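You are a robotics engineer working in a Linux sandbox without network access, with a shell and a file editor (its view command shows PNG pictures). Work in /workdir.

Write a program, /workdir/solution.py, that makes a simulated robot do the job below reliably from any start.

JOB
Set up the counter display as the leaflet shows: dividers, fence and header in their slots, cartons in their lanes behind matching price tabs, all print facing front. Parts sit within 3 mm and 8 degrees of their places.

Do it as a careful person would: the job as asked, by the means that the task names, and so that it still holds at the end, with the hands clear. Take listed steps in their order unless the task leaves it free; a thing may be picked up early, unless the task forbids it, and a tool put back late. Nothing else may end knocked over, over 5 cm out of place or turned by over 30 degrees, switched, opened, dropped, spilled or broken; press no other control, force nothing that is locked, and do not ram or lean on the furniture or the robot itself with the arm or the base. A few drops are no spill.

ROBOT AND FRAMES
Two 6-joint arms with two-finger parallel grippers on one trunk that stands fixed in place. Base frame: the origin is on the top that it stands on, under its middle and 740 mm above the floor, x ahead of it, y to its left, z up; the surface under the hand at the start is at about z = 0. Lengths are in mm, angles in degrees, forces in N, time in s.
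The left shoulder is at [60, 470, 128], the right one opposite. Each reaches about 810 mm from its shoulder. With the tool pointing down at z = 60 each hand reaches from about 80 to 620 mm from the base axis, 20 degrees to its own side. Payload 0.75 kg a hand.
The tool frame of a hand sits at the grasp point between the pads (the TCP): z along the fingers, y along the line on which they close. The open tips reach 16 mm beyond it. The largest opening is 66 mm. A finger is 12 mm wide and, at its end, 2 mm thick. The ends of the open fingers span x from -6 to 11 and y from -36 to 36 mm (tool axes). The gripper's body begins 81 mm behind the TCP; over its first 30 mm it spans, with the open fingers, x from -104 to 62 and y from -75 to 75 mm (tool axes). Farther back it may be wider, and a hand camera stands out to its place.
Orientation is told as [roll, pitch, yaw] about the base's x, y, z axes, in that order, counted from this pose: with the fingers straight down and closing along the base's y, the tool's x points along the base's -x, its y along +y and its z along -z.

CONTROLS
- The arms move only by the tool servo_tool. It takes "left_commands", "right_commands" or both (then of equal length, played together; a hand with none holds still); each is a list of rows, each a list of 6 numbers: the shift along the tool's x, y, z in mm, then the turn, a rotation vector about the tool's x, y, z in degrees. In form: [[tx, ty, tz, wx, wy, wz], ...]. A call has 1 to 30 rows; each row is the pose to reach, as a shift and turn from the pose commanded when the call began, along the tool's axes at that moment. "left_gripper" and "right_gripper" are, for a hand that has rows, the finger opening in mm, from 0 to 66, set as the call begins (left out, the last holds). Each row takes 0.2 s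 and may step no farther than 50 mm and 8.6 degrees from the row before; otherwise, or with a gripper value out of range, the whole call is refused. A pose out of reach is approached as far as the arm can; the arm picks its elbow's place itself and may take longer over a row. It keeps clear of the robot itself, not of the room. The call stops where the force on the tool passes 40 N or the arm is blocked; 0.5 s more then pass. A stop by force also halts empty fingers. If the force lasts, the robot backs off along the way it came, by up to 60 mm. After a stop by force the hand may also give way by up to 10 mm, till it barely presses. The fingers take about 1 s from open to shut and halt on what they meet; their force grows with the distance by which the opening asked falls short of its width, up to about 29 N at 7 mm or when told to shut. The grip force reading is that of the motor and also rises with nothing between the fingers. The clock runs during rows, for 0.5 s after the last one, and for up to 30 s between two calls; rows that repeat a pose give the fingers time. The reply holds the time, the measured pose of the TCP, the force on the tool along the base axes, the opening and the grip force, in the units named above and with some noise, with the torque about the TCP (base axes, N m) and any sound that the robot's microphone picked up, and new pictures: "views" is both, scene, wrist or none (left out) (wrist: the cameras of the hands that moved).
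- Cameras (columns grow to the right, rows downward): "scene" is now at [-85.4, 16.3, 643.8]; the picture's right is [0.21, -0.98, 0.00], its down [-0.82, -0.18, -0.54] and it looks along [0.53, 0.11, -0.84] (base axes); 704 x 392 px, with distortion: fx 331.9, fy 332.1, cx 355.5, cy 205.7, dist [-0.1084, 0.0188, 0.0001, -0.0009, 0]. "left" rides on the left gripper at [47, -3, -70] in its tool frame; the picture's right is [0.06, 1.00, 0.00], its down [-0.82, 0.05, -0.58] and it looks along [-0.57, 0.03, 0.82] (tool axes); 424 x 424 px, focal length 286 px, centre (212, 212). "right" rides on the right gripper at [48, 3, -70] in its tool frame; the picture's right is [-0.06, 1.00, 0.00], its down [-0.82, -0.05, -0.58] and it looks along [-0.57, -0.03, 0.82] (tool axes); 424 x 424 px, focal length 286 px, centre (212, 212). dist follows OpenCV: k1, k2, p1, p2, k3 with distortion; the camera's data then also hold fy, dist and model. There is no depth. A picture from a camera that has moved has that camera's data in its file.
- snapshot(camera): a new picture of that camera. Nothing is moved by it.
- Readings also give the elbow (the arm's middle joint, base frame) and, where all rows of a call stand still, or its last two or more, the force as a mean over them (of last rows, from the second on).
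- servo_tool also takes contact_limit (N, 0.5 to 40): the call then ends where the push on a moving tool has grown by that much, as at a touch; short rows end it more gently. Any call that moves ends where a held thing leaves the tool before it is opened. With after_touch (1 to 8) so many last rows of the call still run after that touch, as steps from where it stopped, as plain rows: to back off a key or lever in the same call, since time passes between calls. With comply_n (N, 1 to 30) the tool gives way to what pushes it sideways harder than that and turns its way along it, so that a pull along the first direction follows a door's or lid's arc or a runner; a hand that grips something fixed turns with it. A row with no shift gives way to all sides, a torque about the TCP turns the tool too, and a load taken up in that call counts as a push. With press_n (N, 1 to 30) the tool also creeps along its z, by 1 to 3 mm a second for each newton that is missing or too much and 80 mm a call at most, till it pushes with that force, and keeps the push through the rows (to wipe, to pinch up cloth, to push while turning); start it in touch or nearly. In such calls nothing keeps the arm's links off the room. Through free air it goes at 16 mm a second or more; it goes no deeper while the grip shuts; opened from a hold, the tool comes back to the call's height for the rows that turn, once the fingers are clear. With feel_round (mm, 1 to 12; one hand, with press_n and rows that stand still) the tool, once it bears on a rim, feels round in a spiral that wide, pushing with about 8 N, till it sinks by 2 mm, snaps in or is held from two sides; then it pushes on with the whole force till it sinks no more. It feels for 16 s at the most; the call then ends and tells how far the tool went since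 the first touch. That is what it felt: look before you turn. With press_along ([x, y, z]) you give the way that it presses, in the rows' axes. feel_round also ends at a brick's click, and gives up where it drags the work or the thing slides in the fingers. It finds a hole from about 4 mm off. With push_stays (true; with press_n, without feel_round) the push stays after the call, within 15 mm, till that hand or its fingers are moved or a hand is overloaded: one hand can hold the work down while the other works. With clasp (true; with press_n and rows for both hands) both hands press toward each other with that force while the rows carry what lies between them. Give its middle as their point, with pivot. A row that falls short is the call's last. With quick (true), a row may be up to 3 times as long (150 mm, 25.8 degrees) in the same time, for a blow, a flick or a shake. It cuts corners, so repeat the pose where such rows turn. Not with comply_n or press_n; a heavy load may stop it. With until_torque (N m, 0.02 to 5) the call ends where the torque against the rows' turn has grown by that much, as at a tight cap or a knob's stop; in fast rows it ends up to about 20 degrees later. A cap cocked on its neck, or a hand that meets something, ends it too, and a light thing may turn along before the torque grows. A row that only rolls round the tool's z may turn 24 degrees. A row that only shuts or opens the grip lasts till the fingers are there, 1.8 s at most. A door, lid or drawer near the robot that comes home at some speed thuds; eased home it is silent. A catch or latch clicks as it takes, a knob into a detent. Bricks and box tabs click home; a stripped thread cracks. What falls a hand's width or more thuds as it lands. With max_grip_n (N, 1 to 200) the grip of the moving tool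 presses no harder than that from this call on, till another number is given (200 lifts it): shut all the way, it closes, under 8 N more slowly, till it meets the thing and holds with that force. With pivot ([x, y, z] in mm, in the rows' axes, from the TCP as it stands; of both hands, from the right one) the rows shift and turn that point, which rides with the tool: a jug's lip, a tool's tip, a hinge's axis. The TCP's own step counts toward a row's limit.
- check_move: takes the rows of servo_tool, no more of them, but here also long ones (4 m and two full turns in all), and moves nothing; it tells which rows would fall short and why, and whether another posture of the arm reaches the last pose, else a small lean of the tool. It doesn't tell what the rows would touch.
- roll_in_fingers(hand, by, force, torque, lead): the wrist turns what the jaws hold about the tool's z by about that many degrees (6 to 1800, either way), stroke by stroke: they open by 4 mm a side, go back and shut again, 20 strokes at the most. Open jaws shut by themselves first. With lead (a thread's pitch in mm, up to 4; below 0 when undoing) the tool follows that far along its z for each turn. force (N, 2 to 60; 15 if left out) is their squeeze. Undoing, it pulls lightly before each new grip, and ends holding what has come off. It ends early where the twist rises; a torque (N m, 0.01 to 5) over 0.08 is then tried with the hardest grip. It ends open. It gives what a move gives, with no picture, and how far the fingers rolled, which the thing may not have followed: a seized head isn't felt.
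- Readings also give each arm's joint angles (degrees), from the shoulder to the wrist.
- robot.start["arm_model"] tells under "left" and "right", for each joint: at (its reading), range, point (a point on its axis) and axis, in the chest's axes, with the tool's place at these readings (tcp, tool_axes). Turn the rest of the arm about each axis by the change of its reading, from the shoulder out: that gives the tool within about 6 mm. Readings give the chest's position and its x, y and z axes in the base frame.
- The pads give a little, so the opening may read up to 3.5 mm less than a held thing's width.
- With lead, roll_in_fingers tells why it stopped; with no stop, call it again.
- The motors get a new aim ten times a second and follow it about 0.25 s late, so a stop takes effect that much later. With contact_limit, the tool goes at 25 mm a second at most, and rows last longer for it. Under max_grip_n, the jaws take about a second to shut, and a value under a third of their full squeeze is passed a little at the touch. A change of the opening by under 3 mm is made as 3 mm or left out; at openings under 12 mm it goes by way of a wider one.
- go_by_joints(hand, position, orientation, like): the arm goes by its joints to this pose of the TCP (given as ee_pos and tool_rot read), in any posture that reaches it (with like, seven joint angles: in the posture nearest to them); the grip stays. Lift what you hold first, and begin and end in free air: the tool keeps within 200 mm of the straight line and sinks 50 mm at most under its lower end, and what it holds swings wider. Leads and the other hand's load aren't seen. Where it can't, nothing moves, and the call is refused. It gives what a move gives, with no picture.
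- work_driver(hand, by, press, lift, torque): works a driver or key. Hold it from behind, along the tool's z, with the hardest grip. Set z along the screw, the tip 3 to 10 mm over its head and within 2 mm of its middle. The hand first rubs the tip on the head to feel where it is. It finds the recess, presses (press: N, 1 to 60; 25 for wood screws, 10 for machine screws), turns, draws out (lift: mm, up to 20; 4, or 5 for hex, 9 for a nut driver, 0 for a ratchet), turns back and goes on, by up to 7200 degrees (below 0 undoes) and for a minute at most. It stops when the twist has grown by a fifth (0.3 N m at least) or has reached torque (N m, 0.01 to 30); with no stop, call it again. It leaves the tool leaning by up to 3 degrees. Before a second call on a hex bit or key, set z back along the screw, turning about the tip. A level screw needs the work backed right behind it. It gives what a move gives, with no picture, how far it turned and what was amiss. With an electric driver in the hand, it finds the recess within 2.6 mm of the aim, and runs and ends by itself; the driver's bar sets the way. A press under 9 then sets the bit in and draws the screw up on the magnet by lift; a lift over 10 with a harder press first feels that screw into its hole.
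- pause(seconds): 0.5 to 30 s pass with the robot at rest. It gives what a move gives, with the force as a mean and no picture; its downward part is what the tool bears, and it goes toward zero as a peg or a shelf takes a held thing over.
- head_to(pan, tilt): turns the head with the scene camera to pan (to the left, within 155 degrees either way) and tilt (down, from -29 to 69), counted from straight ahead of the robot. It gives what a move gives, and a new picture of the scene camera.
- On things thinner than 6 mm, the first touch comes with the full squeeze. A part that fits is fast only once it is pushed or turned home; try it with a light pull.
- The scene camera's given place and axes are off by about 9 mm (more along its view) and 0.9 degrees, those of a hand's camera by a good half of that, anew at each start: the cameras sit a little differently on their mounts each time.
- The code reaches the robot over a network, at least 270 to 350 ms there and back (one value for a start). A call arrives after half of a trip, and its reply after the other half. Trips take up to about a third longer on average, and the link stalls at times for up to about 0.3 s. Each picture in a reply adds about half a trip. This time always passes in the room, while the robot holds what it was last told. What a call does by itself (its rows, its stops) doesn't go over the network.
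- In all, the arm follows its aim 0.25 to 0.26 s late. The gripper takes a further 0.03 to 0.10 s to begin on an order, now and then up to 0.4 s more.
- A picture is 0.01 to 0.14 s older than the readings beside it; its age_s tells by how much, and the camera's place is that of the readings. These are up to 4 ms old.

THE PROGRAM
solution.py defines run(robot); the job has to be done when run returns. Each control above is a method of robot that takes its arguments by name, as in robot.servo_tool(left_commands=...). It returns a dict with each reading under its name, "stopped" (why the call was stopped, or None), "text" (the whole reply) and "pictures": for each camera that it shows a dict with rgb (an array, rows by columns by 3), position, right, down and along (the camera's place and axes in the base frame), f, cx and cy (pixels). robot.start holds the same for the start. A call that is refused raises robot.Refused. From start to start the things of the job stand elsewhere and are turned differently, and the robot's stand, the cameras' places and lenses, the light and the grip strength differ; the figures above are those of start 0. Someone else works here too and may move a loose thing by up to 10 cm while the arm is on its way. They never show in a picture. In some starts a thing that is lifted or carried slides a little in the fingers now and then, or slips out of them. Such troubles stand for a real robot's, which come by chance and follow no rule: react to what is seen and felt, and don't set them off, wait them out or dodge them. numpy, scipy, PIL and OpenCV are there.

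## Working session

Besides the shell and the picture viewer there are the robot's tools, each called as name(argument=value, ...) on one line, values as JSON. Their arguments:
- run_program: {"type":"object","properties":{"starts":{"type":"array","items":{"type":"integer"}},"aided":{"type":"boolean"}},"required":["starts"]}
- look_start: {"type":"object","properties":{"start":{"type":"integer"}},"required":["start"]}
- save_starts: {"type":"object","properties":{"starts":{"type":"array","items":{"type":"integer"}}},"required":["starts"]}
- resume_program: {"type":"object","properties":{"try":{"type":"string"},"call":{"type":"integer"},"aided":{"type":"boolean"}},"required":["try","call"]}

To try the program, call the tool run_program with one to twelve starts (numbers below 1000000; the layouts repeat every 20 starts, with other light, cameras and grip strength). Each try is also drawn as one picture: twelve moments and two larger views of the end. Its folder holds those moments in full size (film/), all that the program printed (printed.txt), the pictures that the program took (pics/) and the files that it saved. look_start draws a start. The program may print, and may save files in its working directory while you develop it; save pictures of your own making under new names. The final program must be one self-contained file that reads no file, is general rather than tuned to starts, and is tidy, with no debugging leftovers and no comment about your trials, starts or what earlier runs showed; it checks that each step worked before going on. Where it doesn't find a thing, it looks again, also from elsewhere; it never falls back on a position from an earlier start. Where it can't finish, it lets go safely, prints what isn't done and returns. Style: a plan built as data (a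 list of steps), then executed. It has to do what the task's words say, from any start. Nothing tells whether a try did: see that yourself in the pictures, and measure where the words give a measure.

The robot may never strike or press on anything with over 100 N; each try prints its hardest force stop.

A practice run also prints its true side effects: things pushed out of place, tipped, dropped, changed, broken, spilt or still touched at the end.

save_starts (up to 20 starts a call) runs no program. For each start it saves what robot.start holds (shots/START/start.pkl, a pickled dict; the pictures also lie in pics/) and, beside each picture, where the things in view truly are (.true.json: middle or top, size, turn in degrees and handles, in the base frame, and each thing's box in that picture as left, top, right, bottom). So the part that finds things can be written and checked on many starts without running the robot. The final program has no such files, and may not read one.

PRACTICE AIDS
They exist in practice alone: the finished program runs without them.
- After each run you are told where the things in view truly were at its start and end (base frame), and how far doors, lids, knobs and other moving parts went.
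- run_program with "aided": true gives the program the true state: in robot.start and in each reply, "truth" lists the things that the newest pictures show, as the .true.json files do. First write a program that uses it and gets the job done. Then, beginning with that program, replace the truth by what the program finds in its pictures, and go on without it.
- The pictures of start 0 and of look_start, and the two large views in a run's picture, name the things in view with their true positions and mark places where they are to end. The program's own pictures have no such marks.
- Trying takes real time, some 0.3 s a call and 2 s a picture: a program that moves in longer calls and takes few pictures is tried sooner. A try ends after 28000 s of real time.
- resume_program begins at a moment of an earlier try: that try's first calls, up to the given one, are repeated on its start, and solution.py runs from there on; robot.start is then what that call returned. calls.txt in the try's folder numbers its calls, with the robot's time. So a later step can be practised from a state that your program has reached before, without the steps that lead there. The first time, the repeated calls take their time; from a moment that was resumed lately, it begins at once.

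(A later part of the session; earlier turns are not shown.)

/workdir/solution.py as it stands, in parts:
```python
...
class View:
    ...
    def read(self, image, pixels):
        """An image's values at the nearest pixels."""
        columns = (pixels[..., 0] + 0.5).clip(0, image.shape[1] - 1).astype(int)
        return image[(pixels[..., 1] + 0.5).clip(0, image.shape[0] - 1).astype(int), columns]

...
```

```bash
cd /workdir/dev && for r in 29.503 29.500; do echo == $r; ./tr $r 150 | awk '/PICKED header/{f=1} f' | grep -v "cam sight\|cam face_on\|body face_on" | awk '/PUSHED/{exit} {print}' | head -34; done
```

```text
== 29.503
[633 1369s] PICKED header right 1.8 False
[638 1381s] #336 body fit_thin header 0.8 278 moved [0.9 0.0 -3.6 0.1 0.2 0.1] at [82.8 -2.5 117.5 -0.4 0.5 -0.5]
[641 1385s] settle right [0.3 -0.0 -0.4 0.1 -0.1 -0.0]
[643 1399s] feel right [1.0 0.3 0.5 0.5 -0.1 -0.2] F [2.7 0.1 6.8]
[645 1399s] #341 body fit_thin header 0.8 277 moved [0.6 -0.1 -0.3 -0.4 -4.2 -0.1] at [83.9 4.9 102.7 4.8 0.1 0.0]
[647 1403s] glide right [-2.7 -0.1 -0.9 -0.1 0.3 0.5] F [-1.9 -1.4 -1.1]
[649 1403s] #346 body tray_in tray 0.5 273 moved [0.0 0.0 0. 0. -0. 0.0] at [341.8 -30.0 17.6 0. -0. 0.1]
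[649 1403s] #347 body fit_thin header 0.8 335 moved [-1.2 0.1 0.5 0.4 -0.4 0.2] at [82.3 6.7 124.5 5.2 0.1 0.1]
[653 1410s] settle right [0.3 -0.7 0.3 -0.1 0.0 -0.1]
[655 1424s] feel right [-0.1 1.2 7.5 0.7 -0.5 0.0] F [2.7 2.7 2.2]
[657 1424s] #352 body fit_thin header 0.8 286 moved [-0.2 -0.0 0.2 -0.2 0.7 -0.1] at [83.5 1.1 110.0 0.0 -0.4 0.2]
[660 1440s] feel right [3.0 -0.9 4.0 0.5 -0.5 0.0] F [2.8 1.9 -0.2]
[662 1440s] #357 body tray_in tray 0.5 249 moved [0.0 -0.0 0. -0. -0. 0.0] at [341.8 -30.0 17.6 -0. -0. 0.1]
[662 1440s] #358 body fit_thin header 0.8 274 moved [-0.4 0.1 -0.1 0.3 -0.0 -0.0] at [87. -0.5 102.7 0.6 -1.0 -0.0]
[664 1448s] glide right [3.1 -0.2 1.5 0.1 -0.6 0.0] F [2.9 0.8 4.6]
[666 1448s] #363 body tray_in tray 0.4 225 moved [0.0 0.0 -0. -0. -0. 0.0] at [341.8 -29.9 17.6 -0. -0. 0.1]
[666 1448s] #364 body fit_thin header 0.7 167 moved [-0.7 0.1 0.1 0.3 0.0 0.0] at [87.5 1.2 70.2 0.1 -1.2 0.1]
[669 1456s] glide right [0.3 1.1 -2.6 -0.0 -0.0 0.3] F [-3.5 -3.3 -2.2]
[670 1456s] #368 body tray_in tray 0.4 227 moved [-0.0 -0.0 -0. -0. -0. -0.] at [341.8 -30.0 17.6 -0. -0. 0.1]
[671 1456s] #370 body fit_thin header 0.8 264 moved [5.7 1.0 0.2 0.2 -1.7 -0.0] at [88.0 1.0 70.2 0.2 -1.7 -0.0]
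[672 1456s] #373 body check header 0.8 162 moved [0. 0. -0. -0. 0. -0.] at [88.0 0.8 70.2 0.2 -1.7 -0.0]
[672 1456s] SETBACK the header is off its place
[675 1464s] glide right [0.5 0.6 -0.6 0.2 -0.3 0.0] F [-3.7 -4.2 -2.9]
[678 1474s] #374 body tray_in tray 0.6 147 moved [0. 0.2 0. 0. -0. -0.1] at [341.8 -29.8 17.6 0. -0. -0.]
[678 1474s] LEG header ('right', 'final', 9, 'yaw 90 tilt -30') cpu 112
[680 1481s] #375 body locate header 0.5 94 moved [-0.7 1.8 -0.0 0.0 0.2 -0.0] at [87.3 2.7 70.1 0.2 -1.4 -0.0]
[682 1484s] #376 body locate header 0.8 107 moved [0.2 0. -0. -0.0 0.0 0.0] at [87.6 2.7 70.1 0.2 -1.4 0.0]
[685 1490s] settle right [0.4 -0.4 0.7 -0.0 -0.2 -0.0]
[687 1495s] glide right [-0.2 -0.1 -5.4 -0.2 0.3 -0.0] F [0.4 -0.5 -2.4]
[687 1495s] PICKED header right 1.8 False
[692 1503s] #379 body fit_thin header 0.8 284 moved [1.0 0.0 -1.6 0.1 -0.0 0.2] at [83.4 -1.5 118.2 -0.0 -0.3 -0.0]
[694 1506s] settle right [-0.7 -0.2 -0.6 -0.1 -0.2 -0.0]
[696 1520s] feel right [0.9 -0.1 -1.1 -0.0 0.2 -0.3] F [0.3 -0.6 0.9]
[698 1520s] #384 body fit_thin header 0.8 249 moved [-0.6 -0.1 0.3 -0.4 0.3 0.0] at [83.6 0.7 101.5 -0.3 0.6 -0.2]
== 29.500
[770 1518s] PICKED header right 1.9 False
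[775 1528s] #389 body fit_thin header 0.8 232 moved [-2.2 -0.2 0.3 0.1 4.0 0.1] at [82.9 -1.6 115.3 -4.2 0.2 -0.1]
[779 1534s] settle right [2.5 -2.2 -0.9 -0.1 -0.0 -0.0]
[781 1548s] feel right [-2.1 4.5 2.8 0.8 -0.1 0.0] F [4.3 4.2 6.4]
[783 1548s] #394 body fit_thin header 0.7 143 moved [-2.1 -0.8 1.4 0.3 4.0 0.1] at [82.3 5.0 104.9 -3.0 -0.4 -0.3]
[785 1551s] glide right [-5.2 3.2 -1.6 0.4 0.2 0.5] F [0.7 -0.3 -2.8]
[787 1551s] #399 body tray_in tray 0.6 227 moved [0.0 -0.0 0. 0. 0. -0.0] at [294.1 -11.6 17.6 0. 0. 0.0]
[787 1551s] #400 body fit_thin header 0.7 185 moved [-3.6 0.5 2.8 -0.1 0.1 -0.2] at [76.9 10.5 119.1 -2.5 -0.2 0.4]
[791 1558s] settle right [-1.4 2.0 1.0 0.2 -0.0 -0.1]
[793 1572s] feel right [1.9 -0.3 -0.1 0.6 -0.2 -0.5] F [0.2 -0.5 1.]
[795 1572s] #405 body fit_thin header 0.8 168 moved [-1.9 -0.0 1.7 0.1 -1.3 -0.1] at [85.1 6.0 101.8 1.9 -0.4 -0.3]
[797 1579s] glide right [0.7 1.3 5.8 0.9 -0.4 -0.2] F [2.1 1. 2.3]
[799 1579s] #410 body tray_in tray 0.4 187 moved [-0.1 0.1 0. -0. 0. 0.0] at [294. -11.4 17.6 -0. 0. 0.1]
[799 1579s] #411 body fit_thin header 0.8 166 moved [-1.9 -0.3 1.2 0.2 -0.2 -0.0] at [84.9 5.8 74.3 1.3 -0.6 -0.4]
[800 1579s] SETBACK the header did not go all the way down
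[805 1598s] #414 body tray_in tray 0.7 148 moved [-3.8 -1.8 0. 0. -0. -0.6] at [290.2 -13.2 17.6 0. -0. -0.5]
[810 1610s] #417 body fit_thin header 0.8 248 moved [2.4 0.3 -1.4 -0.4 0.1 0.3] at [81.5 -1.5 114.5 -0.0 0.6 -0.2]
[814 1616s] settle right [-0.3 -0.4 0.4 0.1 0.0 0.0]
[816 1629s] feel right [4.5 -1.4 5.6 0.4 0.0 -0.8] F [-0.2 -4.3 9.2]
[818 1629s] #422 body fit_thin header 0.6 131 moved [-4.0 0.4 2.7 -0.8 0.0 0.3] at [86.3 5.3 107.9 0.5 1.0 -0.6]
[820 1632s] glide right [-0.8 1.0 3.1 -0.0 -0.0 0.1] F [-1.6 -0.7 -2.5]
[822 1632s] #427 body tray_in tray 0.8 255 moved [0.1 -0.0 -0. 0. -0. 0.0] at [290.3 -13.3 17.6 0. -0. -0.4]
[822 1632s] #428 body fit_thin header 0.8 253 moved [1.1 -0.2 -0.9 0.5 -0.4 -0.1] at [86.9 1.8 119.8 1.1 0.4 -0.8]
[826 1638s] settle right [0.1 -0.1 -0.9 -0.0 -0.1 0.0]
[828 1652s] feel right [0.2 -0.5 -3.2 -0.3 0.0 -0.0] F [-1.3 -0.4 -0.6]
[830 1652s] #433 body fit_thin header 0.7 181 moved [0.3 0.1 0.0 -0.0 0.1 0.0] at [82.7 -0.0 99.0 -0.3 0.2 -0.0]
[832 1659s] glide right [0.2 0.1 1.6 -0.3 0.1 0.0] F [-0.2 -1.3 4.3]
[834 1659s] #438 body tray_in tray 0.7 215 moved [0.0 0.1 -0. -0. -0. 0.0] at [290.3 -13.2 17.6 -0. -0. -0.4]
[834 1659s] #439 body fit_thin header 0.8 164 moved [-0.3 -0.0 -0.2 -0.1 0.0 0.1] at [82.5 0.8 70.5 -0.2 0.4 -0.1]
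[837 1666s] glide right [0.1 -0.8 -2.8 -0.4 0.1 -0.2] F [0. 1.2 -1.9]
[838 1666s] #443 body tray_in tray 0.7 213 moved [-0.0 -0.0 0. 0. -0. -0.0] at [290.2 -13.2 17.6 0. -0. -0.4]
[839 1666s] #445 body fit_thin header 0.9 306 moved [0.2 0.3 0.0 0.0 0.2 0.0] at [82.5 0.3 70.0 0.0 0.2 0.0]
[840 1666s] #448 body check header 0.9 146 moved [-0. -0. 0. 0. -0. -0.] at [82.5 0.9 70.0 0.0 0.2 0.0]
[840 1666s] PLACED 16 header [0.2 0.9 0.0 0.0 0.2 0.0]
```

```bash
cd /workdir && cp -r src src_030 && cat build.sh && ./build.sh final && wc -l solution.py && awk 'length > 120' solution.py | head; python -m pyflakes solution.py 2>&1 | head; grep -n -i -E "open\(|pickle|trace|debug|imwrite|save|truth|trial|start [0-9]|run [0-9]" solution.py | head -30
```

```text
#!/bin/bash
# build.sh [final] [extra python]
cd /workdir
if [ "$1" = final ]; then cat src/[a-y]_*.py > solution.py; else cat src/[a-z]_*.py > solution.py; echo "$1" >> solution.py; fi
python -c "import ast;ast.parse(open('solution.py').read())" && wc -l solution.py
2045 solution.py
2045 solution.py
python3.13: No module named pyflakes
123:    return max(QUARTER_TURNS, key=lambda turned: ((T @ turned)[2, 2], turned.trace()))
1341:                    self.reopen(step)
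1560:                self.reopen(step)
1572:                    self.reopen(later)
1952:    def reopen(self, step):
```

```bash
cd /workdir && cat src/a_job.py src/b_shapes.py
```

```text
"""Sets up the counter display that the leaflet shows, with two arms.

Everything in the room is modelled as boxes. The head camera finds the tray and the loose parts; each arm then
learns its own errors from pictures of the tray. A part is looked at closely before it is gripped, measured again
in the hand over its place while the other hand's camera watches, eased in by feel, and checked when it stands free.

Lengths are in mm and angles in degrees. A pose is a 4 x 4 matrix, in the base frame unless said otherwise.
"""
import itertools
from collections import Counter, namedtuple
from contextlib import suppress
from functools import cached_property, lru_cache, partial

import cv2
import numpy as np
from numpy.linalg import inv, norm
from scipy import ndimage
from scipy.spatial.transform import Rotation

# ------------------------------------------------------------------------------------------------------- the job

# A part's own frame is in its middle; its print faces -x and z is up. Bite is how far down the fingers take it.
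Kind = namedtuple('Kind', 'name size colour bite')
DIVIDER = Kind('divider', (3, 143, 36), 'white', 22)
FENCE = Kind('fence', (3, 196, 36), 'red', 18)
HEADER = Kind('header', (3, 196, 140), 'yellow', 27)
ORANGE_TAB = Kind('orange tab', (3, 38, 32), 'orange', 16)
TEAL_TAB = Kind('teal tab', (3, 38, 32), 'teal', 16)
PURPLE_TAB = Kind('purple tab', (3, 38, 32), 'purple', 16)
PEGS = Kind('peg carton', (39, 54, 58), 'orange', 17)
STRAWS = Kind('straw carton', (59, 39, 95), 'teal', 24)
LIGHTS = Kind('tea light carton', (39, 54, 58), 'purple', 17)

# A step puts one part at x, y and yaw in the tray's frame. Its gates are the rims that the part has to pass on
# the way down: the rim's height over the tray's floor, and how far along x the part keeps off its place there.
Step = namedtuple('Step', 'kind x y yaw gates')
COMB, FENCE_POST, HEADER_POST, CLIP, LANE, ROW = 13.7, 20.0, 40.0, 12.7, 36.0, 58.0
# The cartons at the ends of a lane go in first and close to its ends, which leaves the last one the most room.
ROW_OF_THREE = ((41.2, ((LANE, -6),)), (-41.2, ((LANE, 6),)), (0.5, ((ROW, -0.3), (LANE, -0.3))))
PLAN = [
    *[Step(DIVIDER, 0, y, 90, ((COMB, 0),)) for y in (82.5, 22.5, -22.5, -82.5)],
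    Step(FENCE, -81.25, 0, 0, ((FENCE_POST, 0),)),
    Step(PURPLE_TAB, -103.3, -52.5, 0, ((CLIP, 0),)),
    Step(TEAL_TAB, -103.3, 0, 0, ((CLIP, 0),)),
    Step(ORANGE_TAB, -103.3, 52.5, 0, ((CLIP, 0),)),
    *[Step(LIGHTS, x, -52.5, 0, gates) for x, gates in ROW_OF_THREE],
    *[Step(PEGS, x, 52.5, 0, gates) for x, gates in ROW_OF_THREE],
    Step(STRAWS, 31.2, 0, 0, ((ROW, -6), (LANE, -6))),
    Step(STRAWS, -29.8, 0, 0, ((STRAWS.size[2], -7), (LANE, -5), (COMB, 1.5))),
    Step(HEADER, 82.3, 0, 0, ((HEADER_POST, 0),)),
]
SPARE_SLOT = PLAN[0]._replace(y=52.5)  # where a divider can wait for the other arm


class Setback(Exception):
    """Something did not go as planned; the step is tried again from a fresh look."""


class Slip(Setback):
    """A part has left the fingers."""

    def __init__(self, part):
        super().__init__(f'the {part.kind.name} slipped out of the fingers')
        self.part = part


# --------------------------------------------------------------------------------------------------------- poses

def shift(x, y, z):
    T = np.eye(4)
    T[:3, 3] = x, y, z
    return T


def turn(axis, angle):
    """Turn about the axis 'x', 'y' or 'z'."""
    i, j = {'x': (1, 2), 'y': (2, 0), 'z': (0, 1)}[axis]
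    T = np.eye(4)
    T[i, i] = T[j, j] = np.cos(np.radians(angle))
    T[j, i] = np.sin(np.radians(angle))
    T[i, j] = -T[j, i]
    return T


def motion(numbers):
    """The pose for a shift and a rotation vector, or the poses for rows of them."""
    numbers = np.asarray(numbers, float)
    T = np.tile(np.eye(4), numbers.shape[:-1] + (1, 1))
    T[..., :3, 3] = numbers[..., :3]
    T[..., :3, :3] = Rotation.from_rotvec(numbers[..., 3:], degrees=True).as_matrix()
    return T


def six(T):
    """Shift and rotation vector of a pose."""
    return np.r_[T[:3, 3], Rotation.from_matrix(T[:3, :3]).as_rotvec(degrees=True)]


def apply(T, points):
    return points @ T[:3, :3].T + T[:3, 3]


def apart(A, B):
    """Distance and angle between two poses."""
    d = six(inv(A) @ B)
    return norm(d[:3]), norm(d[3:])


def up(T, height):
    return shift(0, 0, height) @ T


def turn_of(T):
    """A pose without its shift."""
    return shift(*-T[:3, 3]) @ T


QUARTER_TURNS = motion(np.c_[np.zeros((24, 3)), Rotation.create_group('O').as_rotvec(degrees=True)]).round()


def levelling(T):
    """The quarter turn of a pose's own frame that brings its z nearest to upright."""
    return max(QUARTER_TURNS, key=lambda turned: ((T @ turned)[2, 2], turned.trace()))


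def grid(*ranges):
    """All combinations of values; each range is (reach to either side, step), or 0 for none."""
    axes = [np.arange(-(r[0] // r[1]), r[0] // r[1] + 1) * r[1] if r else [0] for r in ranges]
    return np.stack(np.meshgrid(*axes, indexing='ij'), -1).reshape(-1, len(ranges))


# -------------------------------------------------------------------------------------------------------- shapes

COLOURS = {  # of faces that look up, where white is 200
    'table': (148, 141, 133), 'mat': (62, 72, 91), 'wood': (170, 138, 98), 'white': (200, 200, 200),
    'grey': (95, 98, 104), 'black': (48, 48, 48), 'red': (195, 72, 68), 'yellow': (235, 195, 52),
    'green': (55, 115, 78), 'orange': (228, 130, 70), 'purple': (122, 92, 163), 'teal': (60, 138, 143),
}
MAT, FLOOR = 12.0, 17.6  # heights of the mat on the board and of the tray's floor


class Body:
    """Boxes (x0, x1, y0, y1, z0, z1, colour) at a pose."""
    thin = False

    def __init__(self, boxes, pose):
        self.pose = pose
        spans = np.array([box[:6] for box in boxes], float).reshape(-1, 3, 2)
        self.low, self.high = spans.min(2), spans.max(2)
        self.colours = np.array([COLOURS[box[6]] for box in boxes], float)

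    @cached_property
    def rims(self):
        """Points along the boxes' edges: place, step along, the two faces' normals, box, way to a corner, length."""
        rows = []
        for box, (low, high) in enumerate(zip(self.low, self.high)):
            for a, su, sv in itertools.product(range(3), (-1, 1), (-1, 1)):
                u, v, length = (a + 1) % 3, (a + 2) % 3, high[a] - low[a]
                n = int(np.clip(length, 1, 300))
                along = (np.arange(n) + 0.5) * length / n
                row = np.zeros((n, 15))
                row[:, [u, v]] = (high if su > 0 else low)[u], (high if sv > 0 else low)[v]
                row[:, [3 + a, 6 + u, 9 + v, 12, 14]] = length / n, su, sv, box, length
                row[:, a], row[:, 13] = low[a] + along, np.minimum(along, along[::-1])
                rows.append(row)
        return np.vstack(rows)

    @cached_property
    def shell(self):
        """Points all over the boxes' faces, closer on small boxes."""
        points = []
        for low, high in zip(self.low, self.high):
            counts = np.ceil((high - low) / np.clip(np.median(high - low) / 3, 5, 16)).astype(int) + 1
            cells = np.indices(counts).reshape(3, -1).T / (counts - 1)
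            points.append(low + cells[((cells == 0) | (cells == 1)).any(1)] * (high - low))
        return np.vstack(points)

    def distance(self, points, limit):
        """How near the points come, up to a limit."""
        points = apply(inv(self.pose), points)
        near = ((points > self.low.min(0) - limit) & (points < self.high.max(0) + limit)).all(1)
        if not near.any():
            return limit
        beyond = np.maximum(self.low - points[near, None], points[near, None] - self.high)
        return min(limit, (norm(beyond.clip(0), axis=2) + beyond.max(2).clip(None, 0)).min())

    def cast(self, origin, rays):
        """For each ray: the depth at which it meets the body, the box, and the z of that face's normal."""
        origin, rays = apply(inv(self.pose), origin), rays @ self.pose[:3, :3]
        slopes = (1 / np.where(np.abs(rays) < 1e-9, 1e-9, rays)).astype(np.float32).T[:, :, None]
        a, b = (slopes * (side - origin).astype(np.float32).T[:, None] for side in (self.low, self.high))
        enter = np.minimum(a, b)
        depth = enter.max(0)
        depth[(depth > np.maximum(a, b).min(0)) | (depth < 0)] = np.inf
        ray, box = np.arange(len(rays)), depth.argmin(1)
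        axis = enter[:, ray, box].argmax(0)
        grazing = np.abs(rays[ray, axis]) < 0.08 * norm(rays, axis=1)  # such a face mirrors what lies behind it
        return np.where(grazing, np.inf, depth[ray, box]), box, -np.sign(rays[ray, axis]) * self.pose[2, axis]


class Part(Body):
    """One of the things to be placed."""

    def __init__(self, kind, pose):
        x, y, z = self.half = np.array(kind.size) / 2
        boxes = [(-x, x, -y, y, -z, z, kind.colour)]
        if kind is HEADER:
            boxes.append((-x - 0.05, -x, -y, y, z - 42, z, 'green'))
        super().__init__(boxes, pose)
        self.kind = kind
        self.thin, self.long = x < 3, y > 50
        self.corners = self.half * list(itertools.product((-1, 1), repeat=3))
        self.rack = None
        self.prints = None  # a carton's top, once it was seen from close by
        self.top = None  # and as the head first saw it in its place
        self.faced = kind in (DIVIDER, FENCE)  # whether it is known which side is the front
        self.doubted = False  # whether it may have toppled
        self.marks = {DIVIDER: (), FENCE: (), HEADER: HEADER_MARKS}.get(kind, TAB_MARKS if self.thin else CARTON_MARKS)

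    def height(self):
        """From its lowest corner up to its middle."""
        return np.abs(self.pose[2, :3]) @ self.half


# What is printed on a part, as boxes in parts of its half size, and how much of each box the print covers.
# A carton has a band, a name and a label on the front, a bar code on the back and a name on the top.
CARTON_MARKS = ((-1, -1, -1, 1, 0.68, 1, 1.0), (-1, -1, -0.4, 0.4, -0.15, 0.55, 0.4),
                (-1, -1, -0.75, 0.75, -0.65, -0.25, 1.0), (1, 1, -0.78, 0.78, -0.8, -0.25, 1.0),
                (-0.65, 0.65, -0.4, 0.4, 1, 1, 0.4))
TAB_MARKS = ((-1, -1, -0.8, 0.8, -0.06, 0.56, 0.6),)
HEADER_MARKS = ((-1, -1, -1, 1, 0.4, 1, 1.0),)
FACE = np.c_[np.ones(13 * 13), grid((0.9, 0.148), (0.9, 0.148))]  # spots all over the back, in the same measure


def tray_boxes():
    boxes = [(-112.3, 91.9, -107.9, 107.9, -3, 0, 'white')]
    slots = (np.arange(12) - 5.5) * 15
    for side in (-1, 1):
        boxes.append((side * 72.3, side * 75.2, -92, 92, 0, COMB, 'grey'))
        boxes += [(side * 61.25, side * 72.3, a, b, 0, COMB, 'grey')
                  for a, b in zip([-92, *slots + 1.87], [*slots - 1.87, 92])]
    posts = [(-81.25, 0, 98.8, FENCE_POST), (82.3, 0, 98.8, HEADER_POST)]
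    posts += [(-103.3, y, 19.65, CLIP) for y in (-52.5, 0, 52.5)]
    for (x, y, end, height), side in itertools.product(posts, (-1, 1)):
        boxes.append((x - 4.7, x + 4.7, y + side * end, y + side * (end + 3.7), 0, height, 'grey'))
        boxes += [(x + jaw * 2, x + jaw * 4.7, y + side * (end - 5.85), y + side * end, 0, height, 'grey')
                  for jaw in (-1, 1)]
    return boxes


def rack_boxes(part):
    """The wooden blocks between which a thin part stands at first, in its own frame."""
    end, foot = part.half[1] - 2, -part.half[2]
    return [(jaw * 2, jaw * 7.5, side * max(end - 24, 0), side * end, foot, foot + 10, 'wood')
            for jaw in (-1, 1) for side in (-1, 1)]


def hand_boxes(gap):
    """A hand in its tool frame."""
    finger = [(-4, 10, 3, 6, 16), (-10, 12, 7, -8, 6), (-14, 13, 11, -20, -8), (-18, 14, 14, -30, -20),
              (-30, 22, 28, -81, -30)]
    boxes = [(x0, x1, side * gap / 2, side * (gap / 2 + thick), z0, z1, 'black')
             for x0, x1, thick, z0, z1 in finger for side in (-1, 1)]
    return boxes + [(-45, 62, -75, 75, -111, -81, 'black'), (-130, 30, -30, 30, -150, -90, 'black'),
                    (-45, 45, -45, 45, -235, -150, 'black'), (30, 64, -20, 20, -81, -60, 'black')]


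# In the tray's frame: the board, the table, and the room kept free for the leaflet that leans behind the board.
BOARD = (-144.4, 173.2, -388.7, 386.4)
BOARD_BOXES = [(*BOARD, MAT - FLOOR - 1, MAT - FLOOR, 'mat'), (*BOARD, -FLOOR, MAT - FLOOR - 1, 'wood')]
TABLE_BOXES = [(-900, 900, -1200, 1200, -60, -FLOOR, 'table')]
LEAFLET_BOXES = [(BOARD[1] + 20 + 0.55 * z, 600, -260, 340, z - FLOOR, z + 50 - FLOOR, 'table')
                 for z in range(0, 300, 50)]
```

```bash
cd /workdir && cat > dev/unused.py <<'EOF'
import ast, re, collections
src = open('/workdir/solution.py').read()
tree = ast.parse(src)
defs = []
for n in ast.walk(tree):
    if isinstance(n, (ast.FunctionDef, ast.ClassDef)): defs.append(n.name)
    if isinstance(n, (ast.Import, ast.ImportFrom)): defs += [(a.asname or a.name) for a in n.names]
for n in tree.body:
    if isinstance(n, ast.Assign):
        for t in n.targets:
            defs += [x.id for x in ast.walk(t) if isinstance(x, ast.Name)]
loads = collections.Counter()
for n in ast.walk(tree):
    if isinstance(n, ast.Name) and isinstance(n.ctx, ast.Load): loads[n.id] += 1
    if isinstance(n, ast.Attribute) and isinstance(n.ctx, ast.Load): loads[n.attr] += 1
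print('unused:', sorted({d for d in defs if not loads[d] and not d.startswith('__')}))
attrs = {n.attr for n in ast.walk(tree) if isinstance(n, ast.Attribute) and isinstance(n.ctx, ast.Store)}
print('attrs never read:', sorted(a for a in attrs if not loads[a]))
for f in ast.walk(tree):
    if isinstance(f, ast.FunctionDef):
        st = {x.id for x in ast.walk(f) if isinstance(x, ast.Name) and isinstance(x.ctx, ast.Store)} | {a.arg for a in f.args.args}
        ld = {x.id for x in ast.walk(f) if isinstance(x, ast.Name) and isinstance(x.ctx, ast.Load)}
        u = st - ld - {'_', 'self'}
        if u: print(f.name, u)
import builtins
allst = {x.id for x in ast.walk(tree) if isinstance(x, ast.Name) and isinstance(x.ctx, ast.Store)} | {a.arg for x in ast.walk(tree) if isinstance(x, ast.arguments) for a in x.args + x.kwonlyargs + ([x.vararg] if x.vararg else []) + ([x.kwarg] if x.kwarg else [])} | set(defs) | {h.name for h in ast.walk(tree) if isinstance(h, ast.ExceptHandler)}
print('undefined:', {x.id for x in ast.walk(tree) if isinstance(x, ast.Name) and isinstance(x.ctx, ast.Load)} - allst - set(dir(builtins)))
EOF
python dev/unused.py; cat src/f_work.py | sed -n 1,420p
```

```text
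unused: ['run']
attrs never read: []
undefined: set()
# ---------------------------------------------------------------------------------------------------------- work

# A leg carries a part with one arm and one grip (the tool's pose in the part's frame) to a stop: a step of the plan,
# a pose in which the part waits, or None for the other hand.
Leg = namedtuple('Leg', 'part arm grip stop cost')
SURVEY_ORDER = (HEADER, STRAWS, PEGS, LIGHTS, FENCE, DIVIDER, TEAL_TAB, PURPLE_TAB, ORANGE_TAB)
CARTON_GRIP, EDGE_GRIP = 6, 12  # N
FINGERTIPS = np.array([(-3, 0, 16), (9, 0, 16)])  # the two ends of their edge, in the tool frame
CARRYING_MARGIN = 30  # mm; a part may slide in the fingers on its way
RELAY, CROSSWISE = 30, 45  # the costs of a further leg, and of taking a carton by its front and back
RIGHTING_SPOTS = ((170, 0), (200, 170), (200, -170), (330, 250), (330, -250))
PASSING_POSES = [shift(240, 0, 205) @ turn('z', yaw + back) @ turn('y', lean)
                 for yaw in (90, 110, 70) for back in (0, 180) for lean in (35, -35)]
# A fit is a sigma and the ranges of a search. These are for the last look at a part before the fingers take it.
STANDING_FIT, LOOSE_FIT = ((1, 1, 0.3, 0.3, 0.3, 0.5), None), ((2, 2, 1, 1, 1, 2), None)
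LEANING_FIT = (4, 1, 0.3, 0.3, 1.5, 0.5), ((12, 1), 0, 0, 0, (3, 1.5), 0)
# Ever wider fits of a thin part: when it is first seen in the fingers, later on, and when it stands free in its slot.
SLID = (16, 1.3), 0, (16, 1.3), 0, (24, 1.5), 0
HELD_FITS = ((4, 0.7, 3, 0.2, 3, 0.3), None), ((10, 0.7, 10, 0.2, 10, 0.3), SLID)
FIRST_FITS = (HELD_FITS[0], ((4, 1.5, 3, 0.5, 3, 1.5), ((4, 2), (2.1, 0.7), (4, 2), 0, (6, 3), (2, 1))),
              ((10, 1.5, 10, 0.5, 10, 1.5), SLID))
FREE_FITS = ((2, 2, 2, 2, 2, 2), None), ((2, 4, 8, 10, 2, 2), (0, (3, 1), (10, 1), (16, 2), 0, 0))
TRIES = 16  # legs and setbacks for one step
GATE_TRIES = 8
ROBOT_BOXES = [(-160, 45, -45, 45, 0, 700, 'black'), (-40, 140, 390, 550, 0, 160, 'black'),
               (-40, 140, -550, -390, 0, 160, 'black')]


def leaned(yaw, tilt):
    """The tool pointing down, turned by yaw, with its fingers swung by tilt away from its camera."""
    return turn('z', yaw) @ turn('y', -tilt) @ DOWN


def reaching(height, turned):
    """The tool, turned as given, with its pads over the origin and its fingertips down at a height."""
    tips, middle = apply(turned, FINGERTIPS), apply(turned, np.array([3, 0, 8]))
    return shift(-middle[0], -middle[1], height - tips[:, 2].min()) @ turned


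def grips(part, pose):
    """The ways to take a part by the face that is on top in a pose, each with its cost."""
    level = levelling(pose)
    top = part.half @ np.abs(level[:3, 2])
    yaws = {90: 0, -90: 0} if part.thin else {0: 0, 180: 0, 90: CROSSWISE, -90: CROSSWISE}
    for yaw, tilt, sign in itertools.product(yaws, (0, 10, 20, 30, 38, 45, 52), (1, -1)):
        yield (level @ reaching(top - part.kind.bite, leaned(yaw, sign * tilt)),
               yaws[yaw] + 0.3 * tilt + 2 * max(0, tilt - 38))


def edge_grips(part):
    """The ways to pinch a thin part that lies flat by two edges, so that the middle of its top edge stays free."""
    face = turn('y', np.copysign(90, part.pose[2, 0]))
    ways = ((0, 0), (180, 0)) if part.kind.size[1] < OPEN else itertools.product((90, -90), (48, -48, 62, -62))
    grips = (shift(0, along, 0) @ face @ reaching(1, leaned(yaw, 0)) for yaw, along in ways)
    return [grip for grip in grips if width_in(part, grip) < OPEN]


def level_grips(part):
    """The ways to pinch a fallen thin part by any two edges with the fingertips level, each with its cost."""
    for axis, sign, share, (tilt, skew) in itertools.product((1, 2), (1, -1), (0, 0.4, -0.4, 0.75, -0.75),
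                                                             ((0, 0), (20, 0), (-20, 0), (0, 9), (0, -9))):
        across = sign * part.half[axis] * part.pose[:3, axis]
        x, y, z = part.pose[:3, 3] + share * part.half[3 - axis] * part.pose[:3, 3 - axis]
        turned = leaned(np.degrees(np.arctan2(-across[0], across[1])) + skew, tilt)
        if part.kind.size[axis] < OPEN:
            yield (inv(part.pose) @ shift(x, y, 0) @ reaching(z - abs(across[2]) + 1, turned),
                   8 * abs(share) + 0.2 * abs(tilt) + 2 * abs(skew))


def is_by_edges(part, grip):
    return part.thin and width_in(part, grip) > min(part.kind.size)


def flattest(grip):
    """The posture in which to put down a part that is held by its edges, so that it comes to lie on a face."""
    return max((leaned(0, tilt) @ inv(grip) for tilt in (0, 25, -25)), key=lambda posture: abs(posture[2, 0]))


def cheapest(legs):
    return min(legs, key=lambda leg: leg.cost, default=None)


def space_between(part, other):
    return part.distance(apply(other.pose, other.shell), 100)


def standing_ranges(part):
    """How far to search for a part that stands upright."""
    return (12, 1.2), (12, 1.2), 0, 0, 0, (3, 1) if part.long else (40, 4)


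def shows_print(part, grip):
    """Whether the hand's camera looks down on the print on a carton's top in this grip."""
    return not part.thin and grip[2, 2] < -0.7 and grip[2, 0] > -0.4


def backed(tool, distance):
    """A pose above a tool's, as straight above as it can be without a shift along the line on which it closes."""
    way = (0, 0, 1) - tool[:3, 1] * tool[2, 1]
    return shift(*distance * way / norm(way)) @ tool


def sways(part, grip, size):
    """Turns about the wrist that sway a part's foot by size, across and along."""
    foot = apply(inv(grip), part.half * (0, 0, -1)) - WRIST
    return np.degrees(np.cross(foot, grip[:2, :3]) / (foot @ foot)) * [[size], [0.8 * size]]


class Workshop:
    """What is known of the room, and the work that the two arms do in it."""

    def __init__(self, robot):
        self.robot = robot
        self.arms = [Arm(robot, side) for side in ('left', 'right')]
        somewhere = shift(330, 0, FLOOR)
        self.tray, self.board, self.table, self.leaflet = (
            Body(boxes, somewhere) for boxes in (tray_boxes(), BOARD_BOXES, TABLE_BOXES, LEAFLET_BOXES))
        self.trunk = Body(ROBOT_BOXES, np.eye(4))
        self.racks, self.loose, self.placed = [], [], {}
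        self.head_pose, self.head_white = None, None
        self.ready = False
        self.leg = None  # the one under way
        self.setbacks = 0  # in the present step
        self.misses = []  # the tool's poses for the attempts to pick something up since the last one that worked

    def other(self, arm):
        return self.arms[1 - self.arms.index(arm)]

    def things(self):
        return [self.table, self.board, self.tray, *self.racks, *self.loose, *self.placed.values()]

    def obstacles(self, but=None):
        return [body for body in self.things() if body is not but] + [self.leaflet, self.trunk]

    def neighbours(self, part):
        return [body for body in self.obstacles(part) if body not in (self.table, self.board)]

    def scene(self, arm):
        """All that an arm's camera may see."""
        return self.things() + self.other(arm).bodies()

    def ground(self, point):
        """Height of what lies under a point; None outside the work area."""
        x, y, _ = apply(inv(self.tray.pose), point)
        if not (-330 < x < BOARD[1] + 45 and -600 < y < 600):
            return None
        if -112 < x < 92 and abs(y) < 108:
            return FLOOR
        return MAT if BOARD[0] < x < BOARD[1] and BOARD[2] < y < BOARD[3] else 0

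    def resting(self, part, spot, turned=np.eye(4)):
        """The pose in which a part, turned as given, touches the ground at a spot."""
        ground = self.ground(np.r_[spot[:2], 0]) or 0
        return shift(*spot[:2], ground + np.abs(turned[2, :3]) @ part.half) @ turn_of(turned)

    def pose_of(self, stop):
        if not isinstance(stop, Step):
            return stop
        return self.tray.pose @ shift(stop.x, stop.y, stop.kind.size[2] / 2) @ turn('z', stop.yaw)

    def tray_in(self, view, doubt, ranges=None):
        """Where a view shows the tray, and how well."""
        tray = Body(tray_boxes(), self.tray.pose)
        bodies = [tray if body is self.tray else body for body in self.things()]
        fit = fit_body(tray, [view], bodies, tray.pose, (doubt, doubt, 0.01, 0.01, 0.01, doubt / 2), ranges)
        return tray.pose, fit

    def move_tray(self, pose):
        """Takes note that the tray has slid, with all that stands in it."""
        x, y, _, _, _, yaw = six(inv(self.tray.pose) @ pose)
        change = self.tray.pose @ shift(x, y, 0) @ turn('z', yaw) @ inv(self.tray.pose)
        for body in [self.tray, *self.placed.values(), *filter(self.in_tray, self.lying_about())]:
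            body.pose = motion(six(change @ body.pose))

    def in_tray(self, part):
        return self.ground(part.pose[:3, 3]) == FLOOR

    def lying_about(self, kind=None):
        """The loose parts that no hand holds."""
        return [part for part in self.loose if kind in (None, part.kind) and not self.holder(part)]

    def holder(self, part):
        return next((arm for arm in self.arms if arm.load is part), None)

    def travel(self, arm, goal, margin=14, **options):
        margin = max(margin, CARRYING_MARGIN) if arm.load else margin
        arm.travel(goal, self.obstacles(arm.load) + self.other(arm).bodies(), margin, **options)

    def has_room(self, arm, goal, margin, gap=OPEN):
        """Whether the hand reaches a pose and keeps clear of everything there."""
        angles, other = arm.solve(goal), self.other(arm)
        obstacles = self.obstacles() + (other.bodies() if other.load else [])
        return angles is not None and clearance(arm.points(angles, gap), obstacles, margin) >= margin

    def park(self, arm):
        if apart(arm.tool(), arm.parking)[0] > 30:
            self.travel(arm, arm.parking, least=-20)

    def make_way(self, arm, part=None):
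        """Parks the other arm, unless it holds out the part."""
        if not (part and self.other(arm).load is part):
            self.park(self.other(arm))

    # Getting to know the room

    def prepare(self):
        for arm in self.arms:
            arm.unfold()
            arm.move([arm.solve(arm.parking)], 40, ease=True, **{arm.side + '_gripper': OPEN})
        self.find_tray()
        self.look_around()
        for arm in self.arms:
            self.calibrate(arm)
            self.park(arm)
        self.trunk.pose = shift(*np.mean([arm.errors[3, :3] for arm in self.arms], 0))
        self.ready = True

    def find_tray(self):
        x, _, z = self.robot.start['pictures']['scene']['position']
        tilt = np.degrees(np.arctan2(z, 330 - x))
        furniture = [self.table, self.board, self.tray]
        for pan, more in ((0, 0), (0, 8), (20, 0), (-20, 0)):
            picture = self.robot.head_to(pan=pan, tilt=float(min(tilt + more, 68)))['pictures']['scene']
            view, middle = View(picture, camera_pose(picture)), shift(330, 0, FLOOR)
            for body in furniture:
                body.pose = middle
            move = search([view], lambda seen: seen.edges(furniture, [self.tray], 4), middle,
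                          ((200, 6), (280, 6), 0, 0, 0, (24, 4)))
            for body in furniture + [self.leaflet]:
                body.pose = move @ middle
            if fit_camera(view, furniture, [self.tray], view.pose, (9, 9, 12, 1, 1, 1)).share > 0.6:
                self.head_pose, self.head_white = view.pose, self.white_in(view)
                return
        raise Setback('the tray was not found')

    def white_in(self, view):
        return np.median(view.read(view.image, view.project(apply(self.tray.pose, grid((45, 5), (70, 5), 0)))[0]), 0)

    def head_view(self):
        view = View(self.robot.snapshot(camera='scene')['pictures']['scene'], self.head_pose)
        hide(view, [body for arm in self.arms for body in arm.bodies()], 6)
        return view

    def look_around(self):
        """Clears the head camera's view, and brings what is known up to date with its picture."""
        for arm in sorted(self.arms, key=lambda arm: arm.tool()[1, 3] * arm.inward):
            self.park(arm)
        view = self.head_view()
        hide(view, [arm.load for arm in self.arms if arm.load], 6)
        pose, fit = self.tray_in(view, 3)
        if fit.share < 0.45:
            far, wide = self.tray_in(view, 50, ((110, 4), (110, 4), 0, 0, 0, (20, 4)))
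            pose, fit = (far, wide) if wide.share > fit.share + 0.2 else (pose, fit)
        if fit.share > 0.45 and max(apart(pose, self.tray.pose)) > 3:
            self.move_tray(pose)
        self.survey(view, self.head_white, anew=True)
        if fit.share > 0.45 and not any(self.holder(part) or self.in_tray(part) for part in self.loose):
            view.pose = self.tray.pose @ inv(pose) @ view.pose
            self.mind_cartons(view)

    def mind_cartons(self, view):
        """Reopens the step of a carton that has since been pushed along its lane or upset."""
        for step, part in self.placed.items():
            if not part.thin:
                drift, likeness = top_drift(view, part)
                pose = part.pose @ shift(*drift, 0)
                if likeness < 0.7 or abs(apply(inv(self.pose_of(step)), pose[:3, 3])[0]) > 3:
                    self.reopen(step)
                    part.pose, part.doubted = (pose, False) if likeness >= 0.7 else (part.pose, True)
                    raise Setback(f'the {part.kind.name} has been pushed off its place')

    def lacking(self, kind):
        known = self.loose + list(self.placed.values())
        return sum(step.kind is kind for step in PLAN) - sum(part.kind is kind for part in known)

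    def forget(self, part):
        self.loose.remove(part)
        self.unrack(part)

    def unrack(self, part):
        """Drops the rack in which a part was thought to stand."""
        self.racks, part.rack = [rack for rack in self.racks if rack is not part.rack], None

    def survey(self, view, white, anew=False):
        """Adds the loose parts that a view shows and that aren't known; anew, it also doubts the known ones."""
        masks = colour_masks(view, white)
        mat = np.array([(x, y, MAT - FLOOR) for x in BOARD[:2] for y in BOARD[2:]]) * (0.98, 0.98, 1)
        masks['white'] &= outline(view, apply(self.board.pose, mat))
        masks['white'] &= ~outline(view, apply(self.tray.pose, self.tray.shell), 2)
        for kind in SURVEY_ORDER:
            former = [part for part in self.lying_about(kind) if anew and not self.in_tray(part)]
            known = [part for part in self.loose + list(self.placed.values())
                     if part not in former and kind.colour in (part.kind.colour, 'white')]
            found = find_parts(view, masks, kind, known, self.ground, self.lacking(kind) + len(former))
            new = [part for part in found if all(apart(part.pose, old.pose)[0] > 10 for old in former)]
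            unseen = {old: absence(view, masks, self.things(), old) * (kind is not DIVIDER) for old in former
                      if all(apart(part.pose, old.pose)[0] > 10 for part in found)}
            for old in sorted(unseen, key=unseen.get, reverse=True):
                if unseen[old] > 0.35 or len(new) > self.lacking(kind):
                    self.forget(old)
            for part in new[:self.lacking(kind)]:
                self.add(part, view)

    def add(self, part, view):
        if part.kind is DIVIDER and part.pose[1, 0] < 0:
            part.pose = part.pose @ turn('z', 180)
        self.loose.append(part)
        part.doubted = self.ready
        if max(part.kind.size) > 50:
            fit_body(part, [view], self.things(), part.pose, (5, 5, 0.01, 0.01, 0.01, 6))
        if part.thin:
            part.rack = Body(rack_boxes(part), part.pose)
            self.racks.append(part.rack)

    def calibrate(self, arm):
        """Learns an arm's errors from pictures of the tray taken in many postures."""
        postures = ((60, 0, 0, 250), (90, 15, 0, 220), (115, 0, 10, 230), (75, -18, 0, 210), (45, 28, 0, 230),
                    (30, 0, -15, 200), (0, 12, -20, 230), (-20, -5, -10, 220), (55, 5, 20, 190))
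        shots = []
        for yaw, tilt, roll, distance in postures:
            turned = turn('z', yaw * arm.inward) @ turn('x', -roll * arm.inward) @ leaned(0, tilt)
            for aside in (25, 60, 95):
                goal = arm.aimed(turned, apply(self.tray.pose, np.array([-10, -aside * arm.inward, 0])), distance)
                if self.has_room(arm, goal, 35):
                    self.travel(arm, goal, margin=35)
                    shots.append((arm.picture(), arm.angles))
                    break
        arm.mount = fit_mount([picture for picture, _ in shots], arm.gap, arm.mount)
        for picture, angles in shots + shots:
            if any(angles is sighting[0] for sighting in arm.sightings):
                continue
            view = arm.view(picture, angles)
            wide = 4 if arm.sightings else 12
            ranges = (0, 0, (2 * wide, wide), (wide, 0.65), (wide, 0.65), (0.7 * wide, 2.7))
            fit = fit_camera(view, self.things(), [self.tray], arm.tool(angles), (20, 20, 20, 6, 6, 6), ranges)
            if fit.share > 0.5:
                arm.learn(angles, view.pose @ inv(arm.mount), fit.information)
                arm.white = self.white_in(view) if arm.white is None else arm.white
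        if len(arm.sightings) < 3:
            raise Setback(f'the {arm.side} camera could not make out the tray')

    def sight(self, arm):
        """A view of an arm's camera near the tray; it corrects the arm's model or, at rest, the tray's pose."""
        view = arm.view(arm.picture())
        hide(view, self.other(arm).bodies(), 2)
        expected = view.pose
        fit = fit_camera(view, self.things(), [self.tray], arm.tool(), (1.2, 1.2, 1.2, 0.3, 0.3, 0.3))
        if fit.share < 0.4 or fit.count < 25:
            view.pose = expected
        elif np.abs(arm.angles - arm.sightings[-1][0]).max() < 0.1:
            view.pose = expected
            self.move_tray(self.tray_in(view, 1)[0])
        else:
            arm.learn(arm.angles, view.pose @ inv(arm.mount), fit.information)
        return view

    # Planning

    def effort(self, arm, part, grip, pose, rise, more=()):
        """How awkward it is to have the part at a pose with a grip and to lift it from there; inf if impossible."""
        low, high = arm.solve(pose @ grip), arm.solve(up(pose @ grip, rise))
        if low is None or high is None:
            return np.inf
        room = clearance(arm.points(low, min(OPEN, width_in(part, grip) + 10)), [*self.obstacles(part), *more], 10)
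        if room < 0.5:
            return np.inf
        strain = 0.8 * max(0, 55 - high[2]) + 0.3 * max(0, abs(low[5]) - 110) + 0.3 * max(0, low[2] - 135)
        misses = [apart(pose @ grip, miss) for miss in self.misses]
        return 2 * (10 - room) + strain + sum(24 if max(off) < 12 else 12 for off in misses if off[0] < 25)

    def insert_effort(self, arm, part, grip, step):
        """How hard it is to see a part into its place with a grip; inf if impossible."""
        rim, aside = step.gates[0]
        if not (part.thin or shows_print(part, grip)) or arm.solve(self.over(step, rim + 20, aside) @ grip) is None:
            return np.inf
        far = norm(self.pose_of(step)[:3, 3] - SHOULDERS[self.other(arm).side])
        return 0.5 * max(0, far - 560) if part.marks is TAB_MARKS else 0  # too small for the other hand from afar

    def best_leg(self, part, start, stop):
        best = Leg(part, None, None, stop, np.inf)
        end, holder = self.pose_of(stop), start is part.pose and self.holder(part)
        arms, busy = ([self.other(holder)], holder.bodies()) if holder else (self.arms, [])
        for (grip, cost), arm in itertools.product(grips(part, start), arms):
            if (end @ grip)[2, 2] > -0.6:
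                continue
            cost += self.insert_effort(arm, part, grip, stop) if isinstance(stop, Step) else 0
            for pose, rise, more in ((end, 60, []), (start, 50, busy)):
                cost += self.effort(arm, part, grip, pose, rise, more) if cost < best.cost else 0
            if cost < best.cost:
                best = Leg(part, arm, grip, stop, cost)
        return best if best.arm else None

    def spots(self, part, near, margin=30, turned=np.eye(4)):
        """Where a part can stand clear of all else, on the mat or, if short, before the board; the nearest first."""
        others, corners = self.neighbours(part), apply(turn_of(turned), part.corners)
        for spot in sorted(grid((200, 10), (440, 20), 0) + (320, 0, 0), key=lambda spot: norm(spot[:2] - near)):
            heights = {self.ground(spot + corner * max(1.25, margin / 24)) for corner in corners}
            in_front = heights == {0} and spot[0] < self.board.pose[0, 3] and abs(spot[1]) < 250
            if heights == {MAT} or in_front and not part.long:
                if clearance(apply(self.resting(part, spot, turned), part.shell), others, margin) >= margin:
                    yield spot

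    def asides(self, arm, part, grip, posture, near):
        """Poses clear of all else in which an arm can leave a part that it holds in a posture."""
        square = turn('z', np.degrees(np.arctan2(posture[0, 1], posture[1, 1]))) @ posture
        for margin, yaw in itertools.product((50, 30, 15) if part.thin else (30, 15), (0, 180, 90, -90)):
            turned = turn('z', yaw) @ square
            tips = apply(turn_of(turned) @ grip, FINGERTIPS)[:, 2].min() + np.abs(turned[2, :3]) @ part.half
            for spot in itertools.islice(self.spots(part, near, margin, turned), 0, 40, 4):
                pose = up(self.resting(part, spot, turned), max(0, 1.5 - tips))  # the fingertips may reach past it
                if self.effort(arm, part, grip, pose, 30) < np.inf:
                    yield pose

    def rests(self, part):
        """Where a part can wait between two legs: the free slots that fit it, or spots near to both arms."""
        if part.thin:
            free = (step for step in PLAN + [SPARE_SLOT] if step not in self.placed)
            return [step for step in free if step.kind.size == part.kind.size]
        return [self.resting(part, spot) for spot in itertools.islice(self.spots(part, (170, 0)), 0, 20, 5)]
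```

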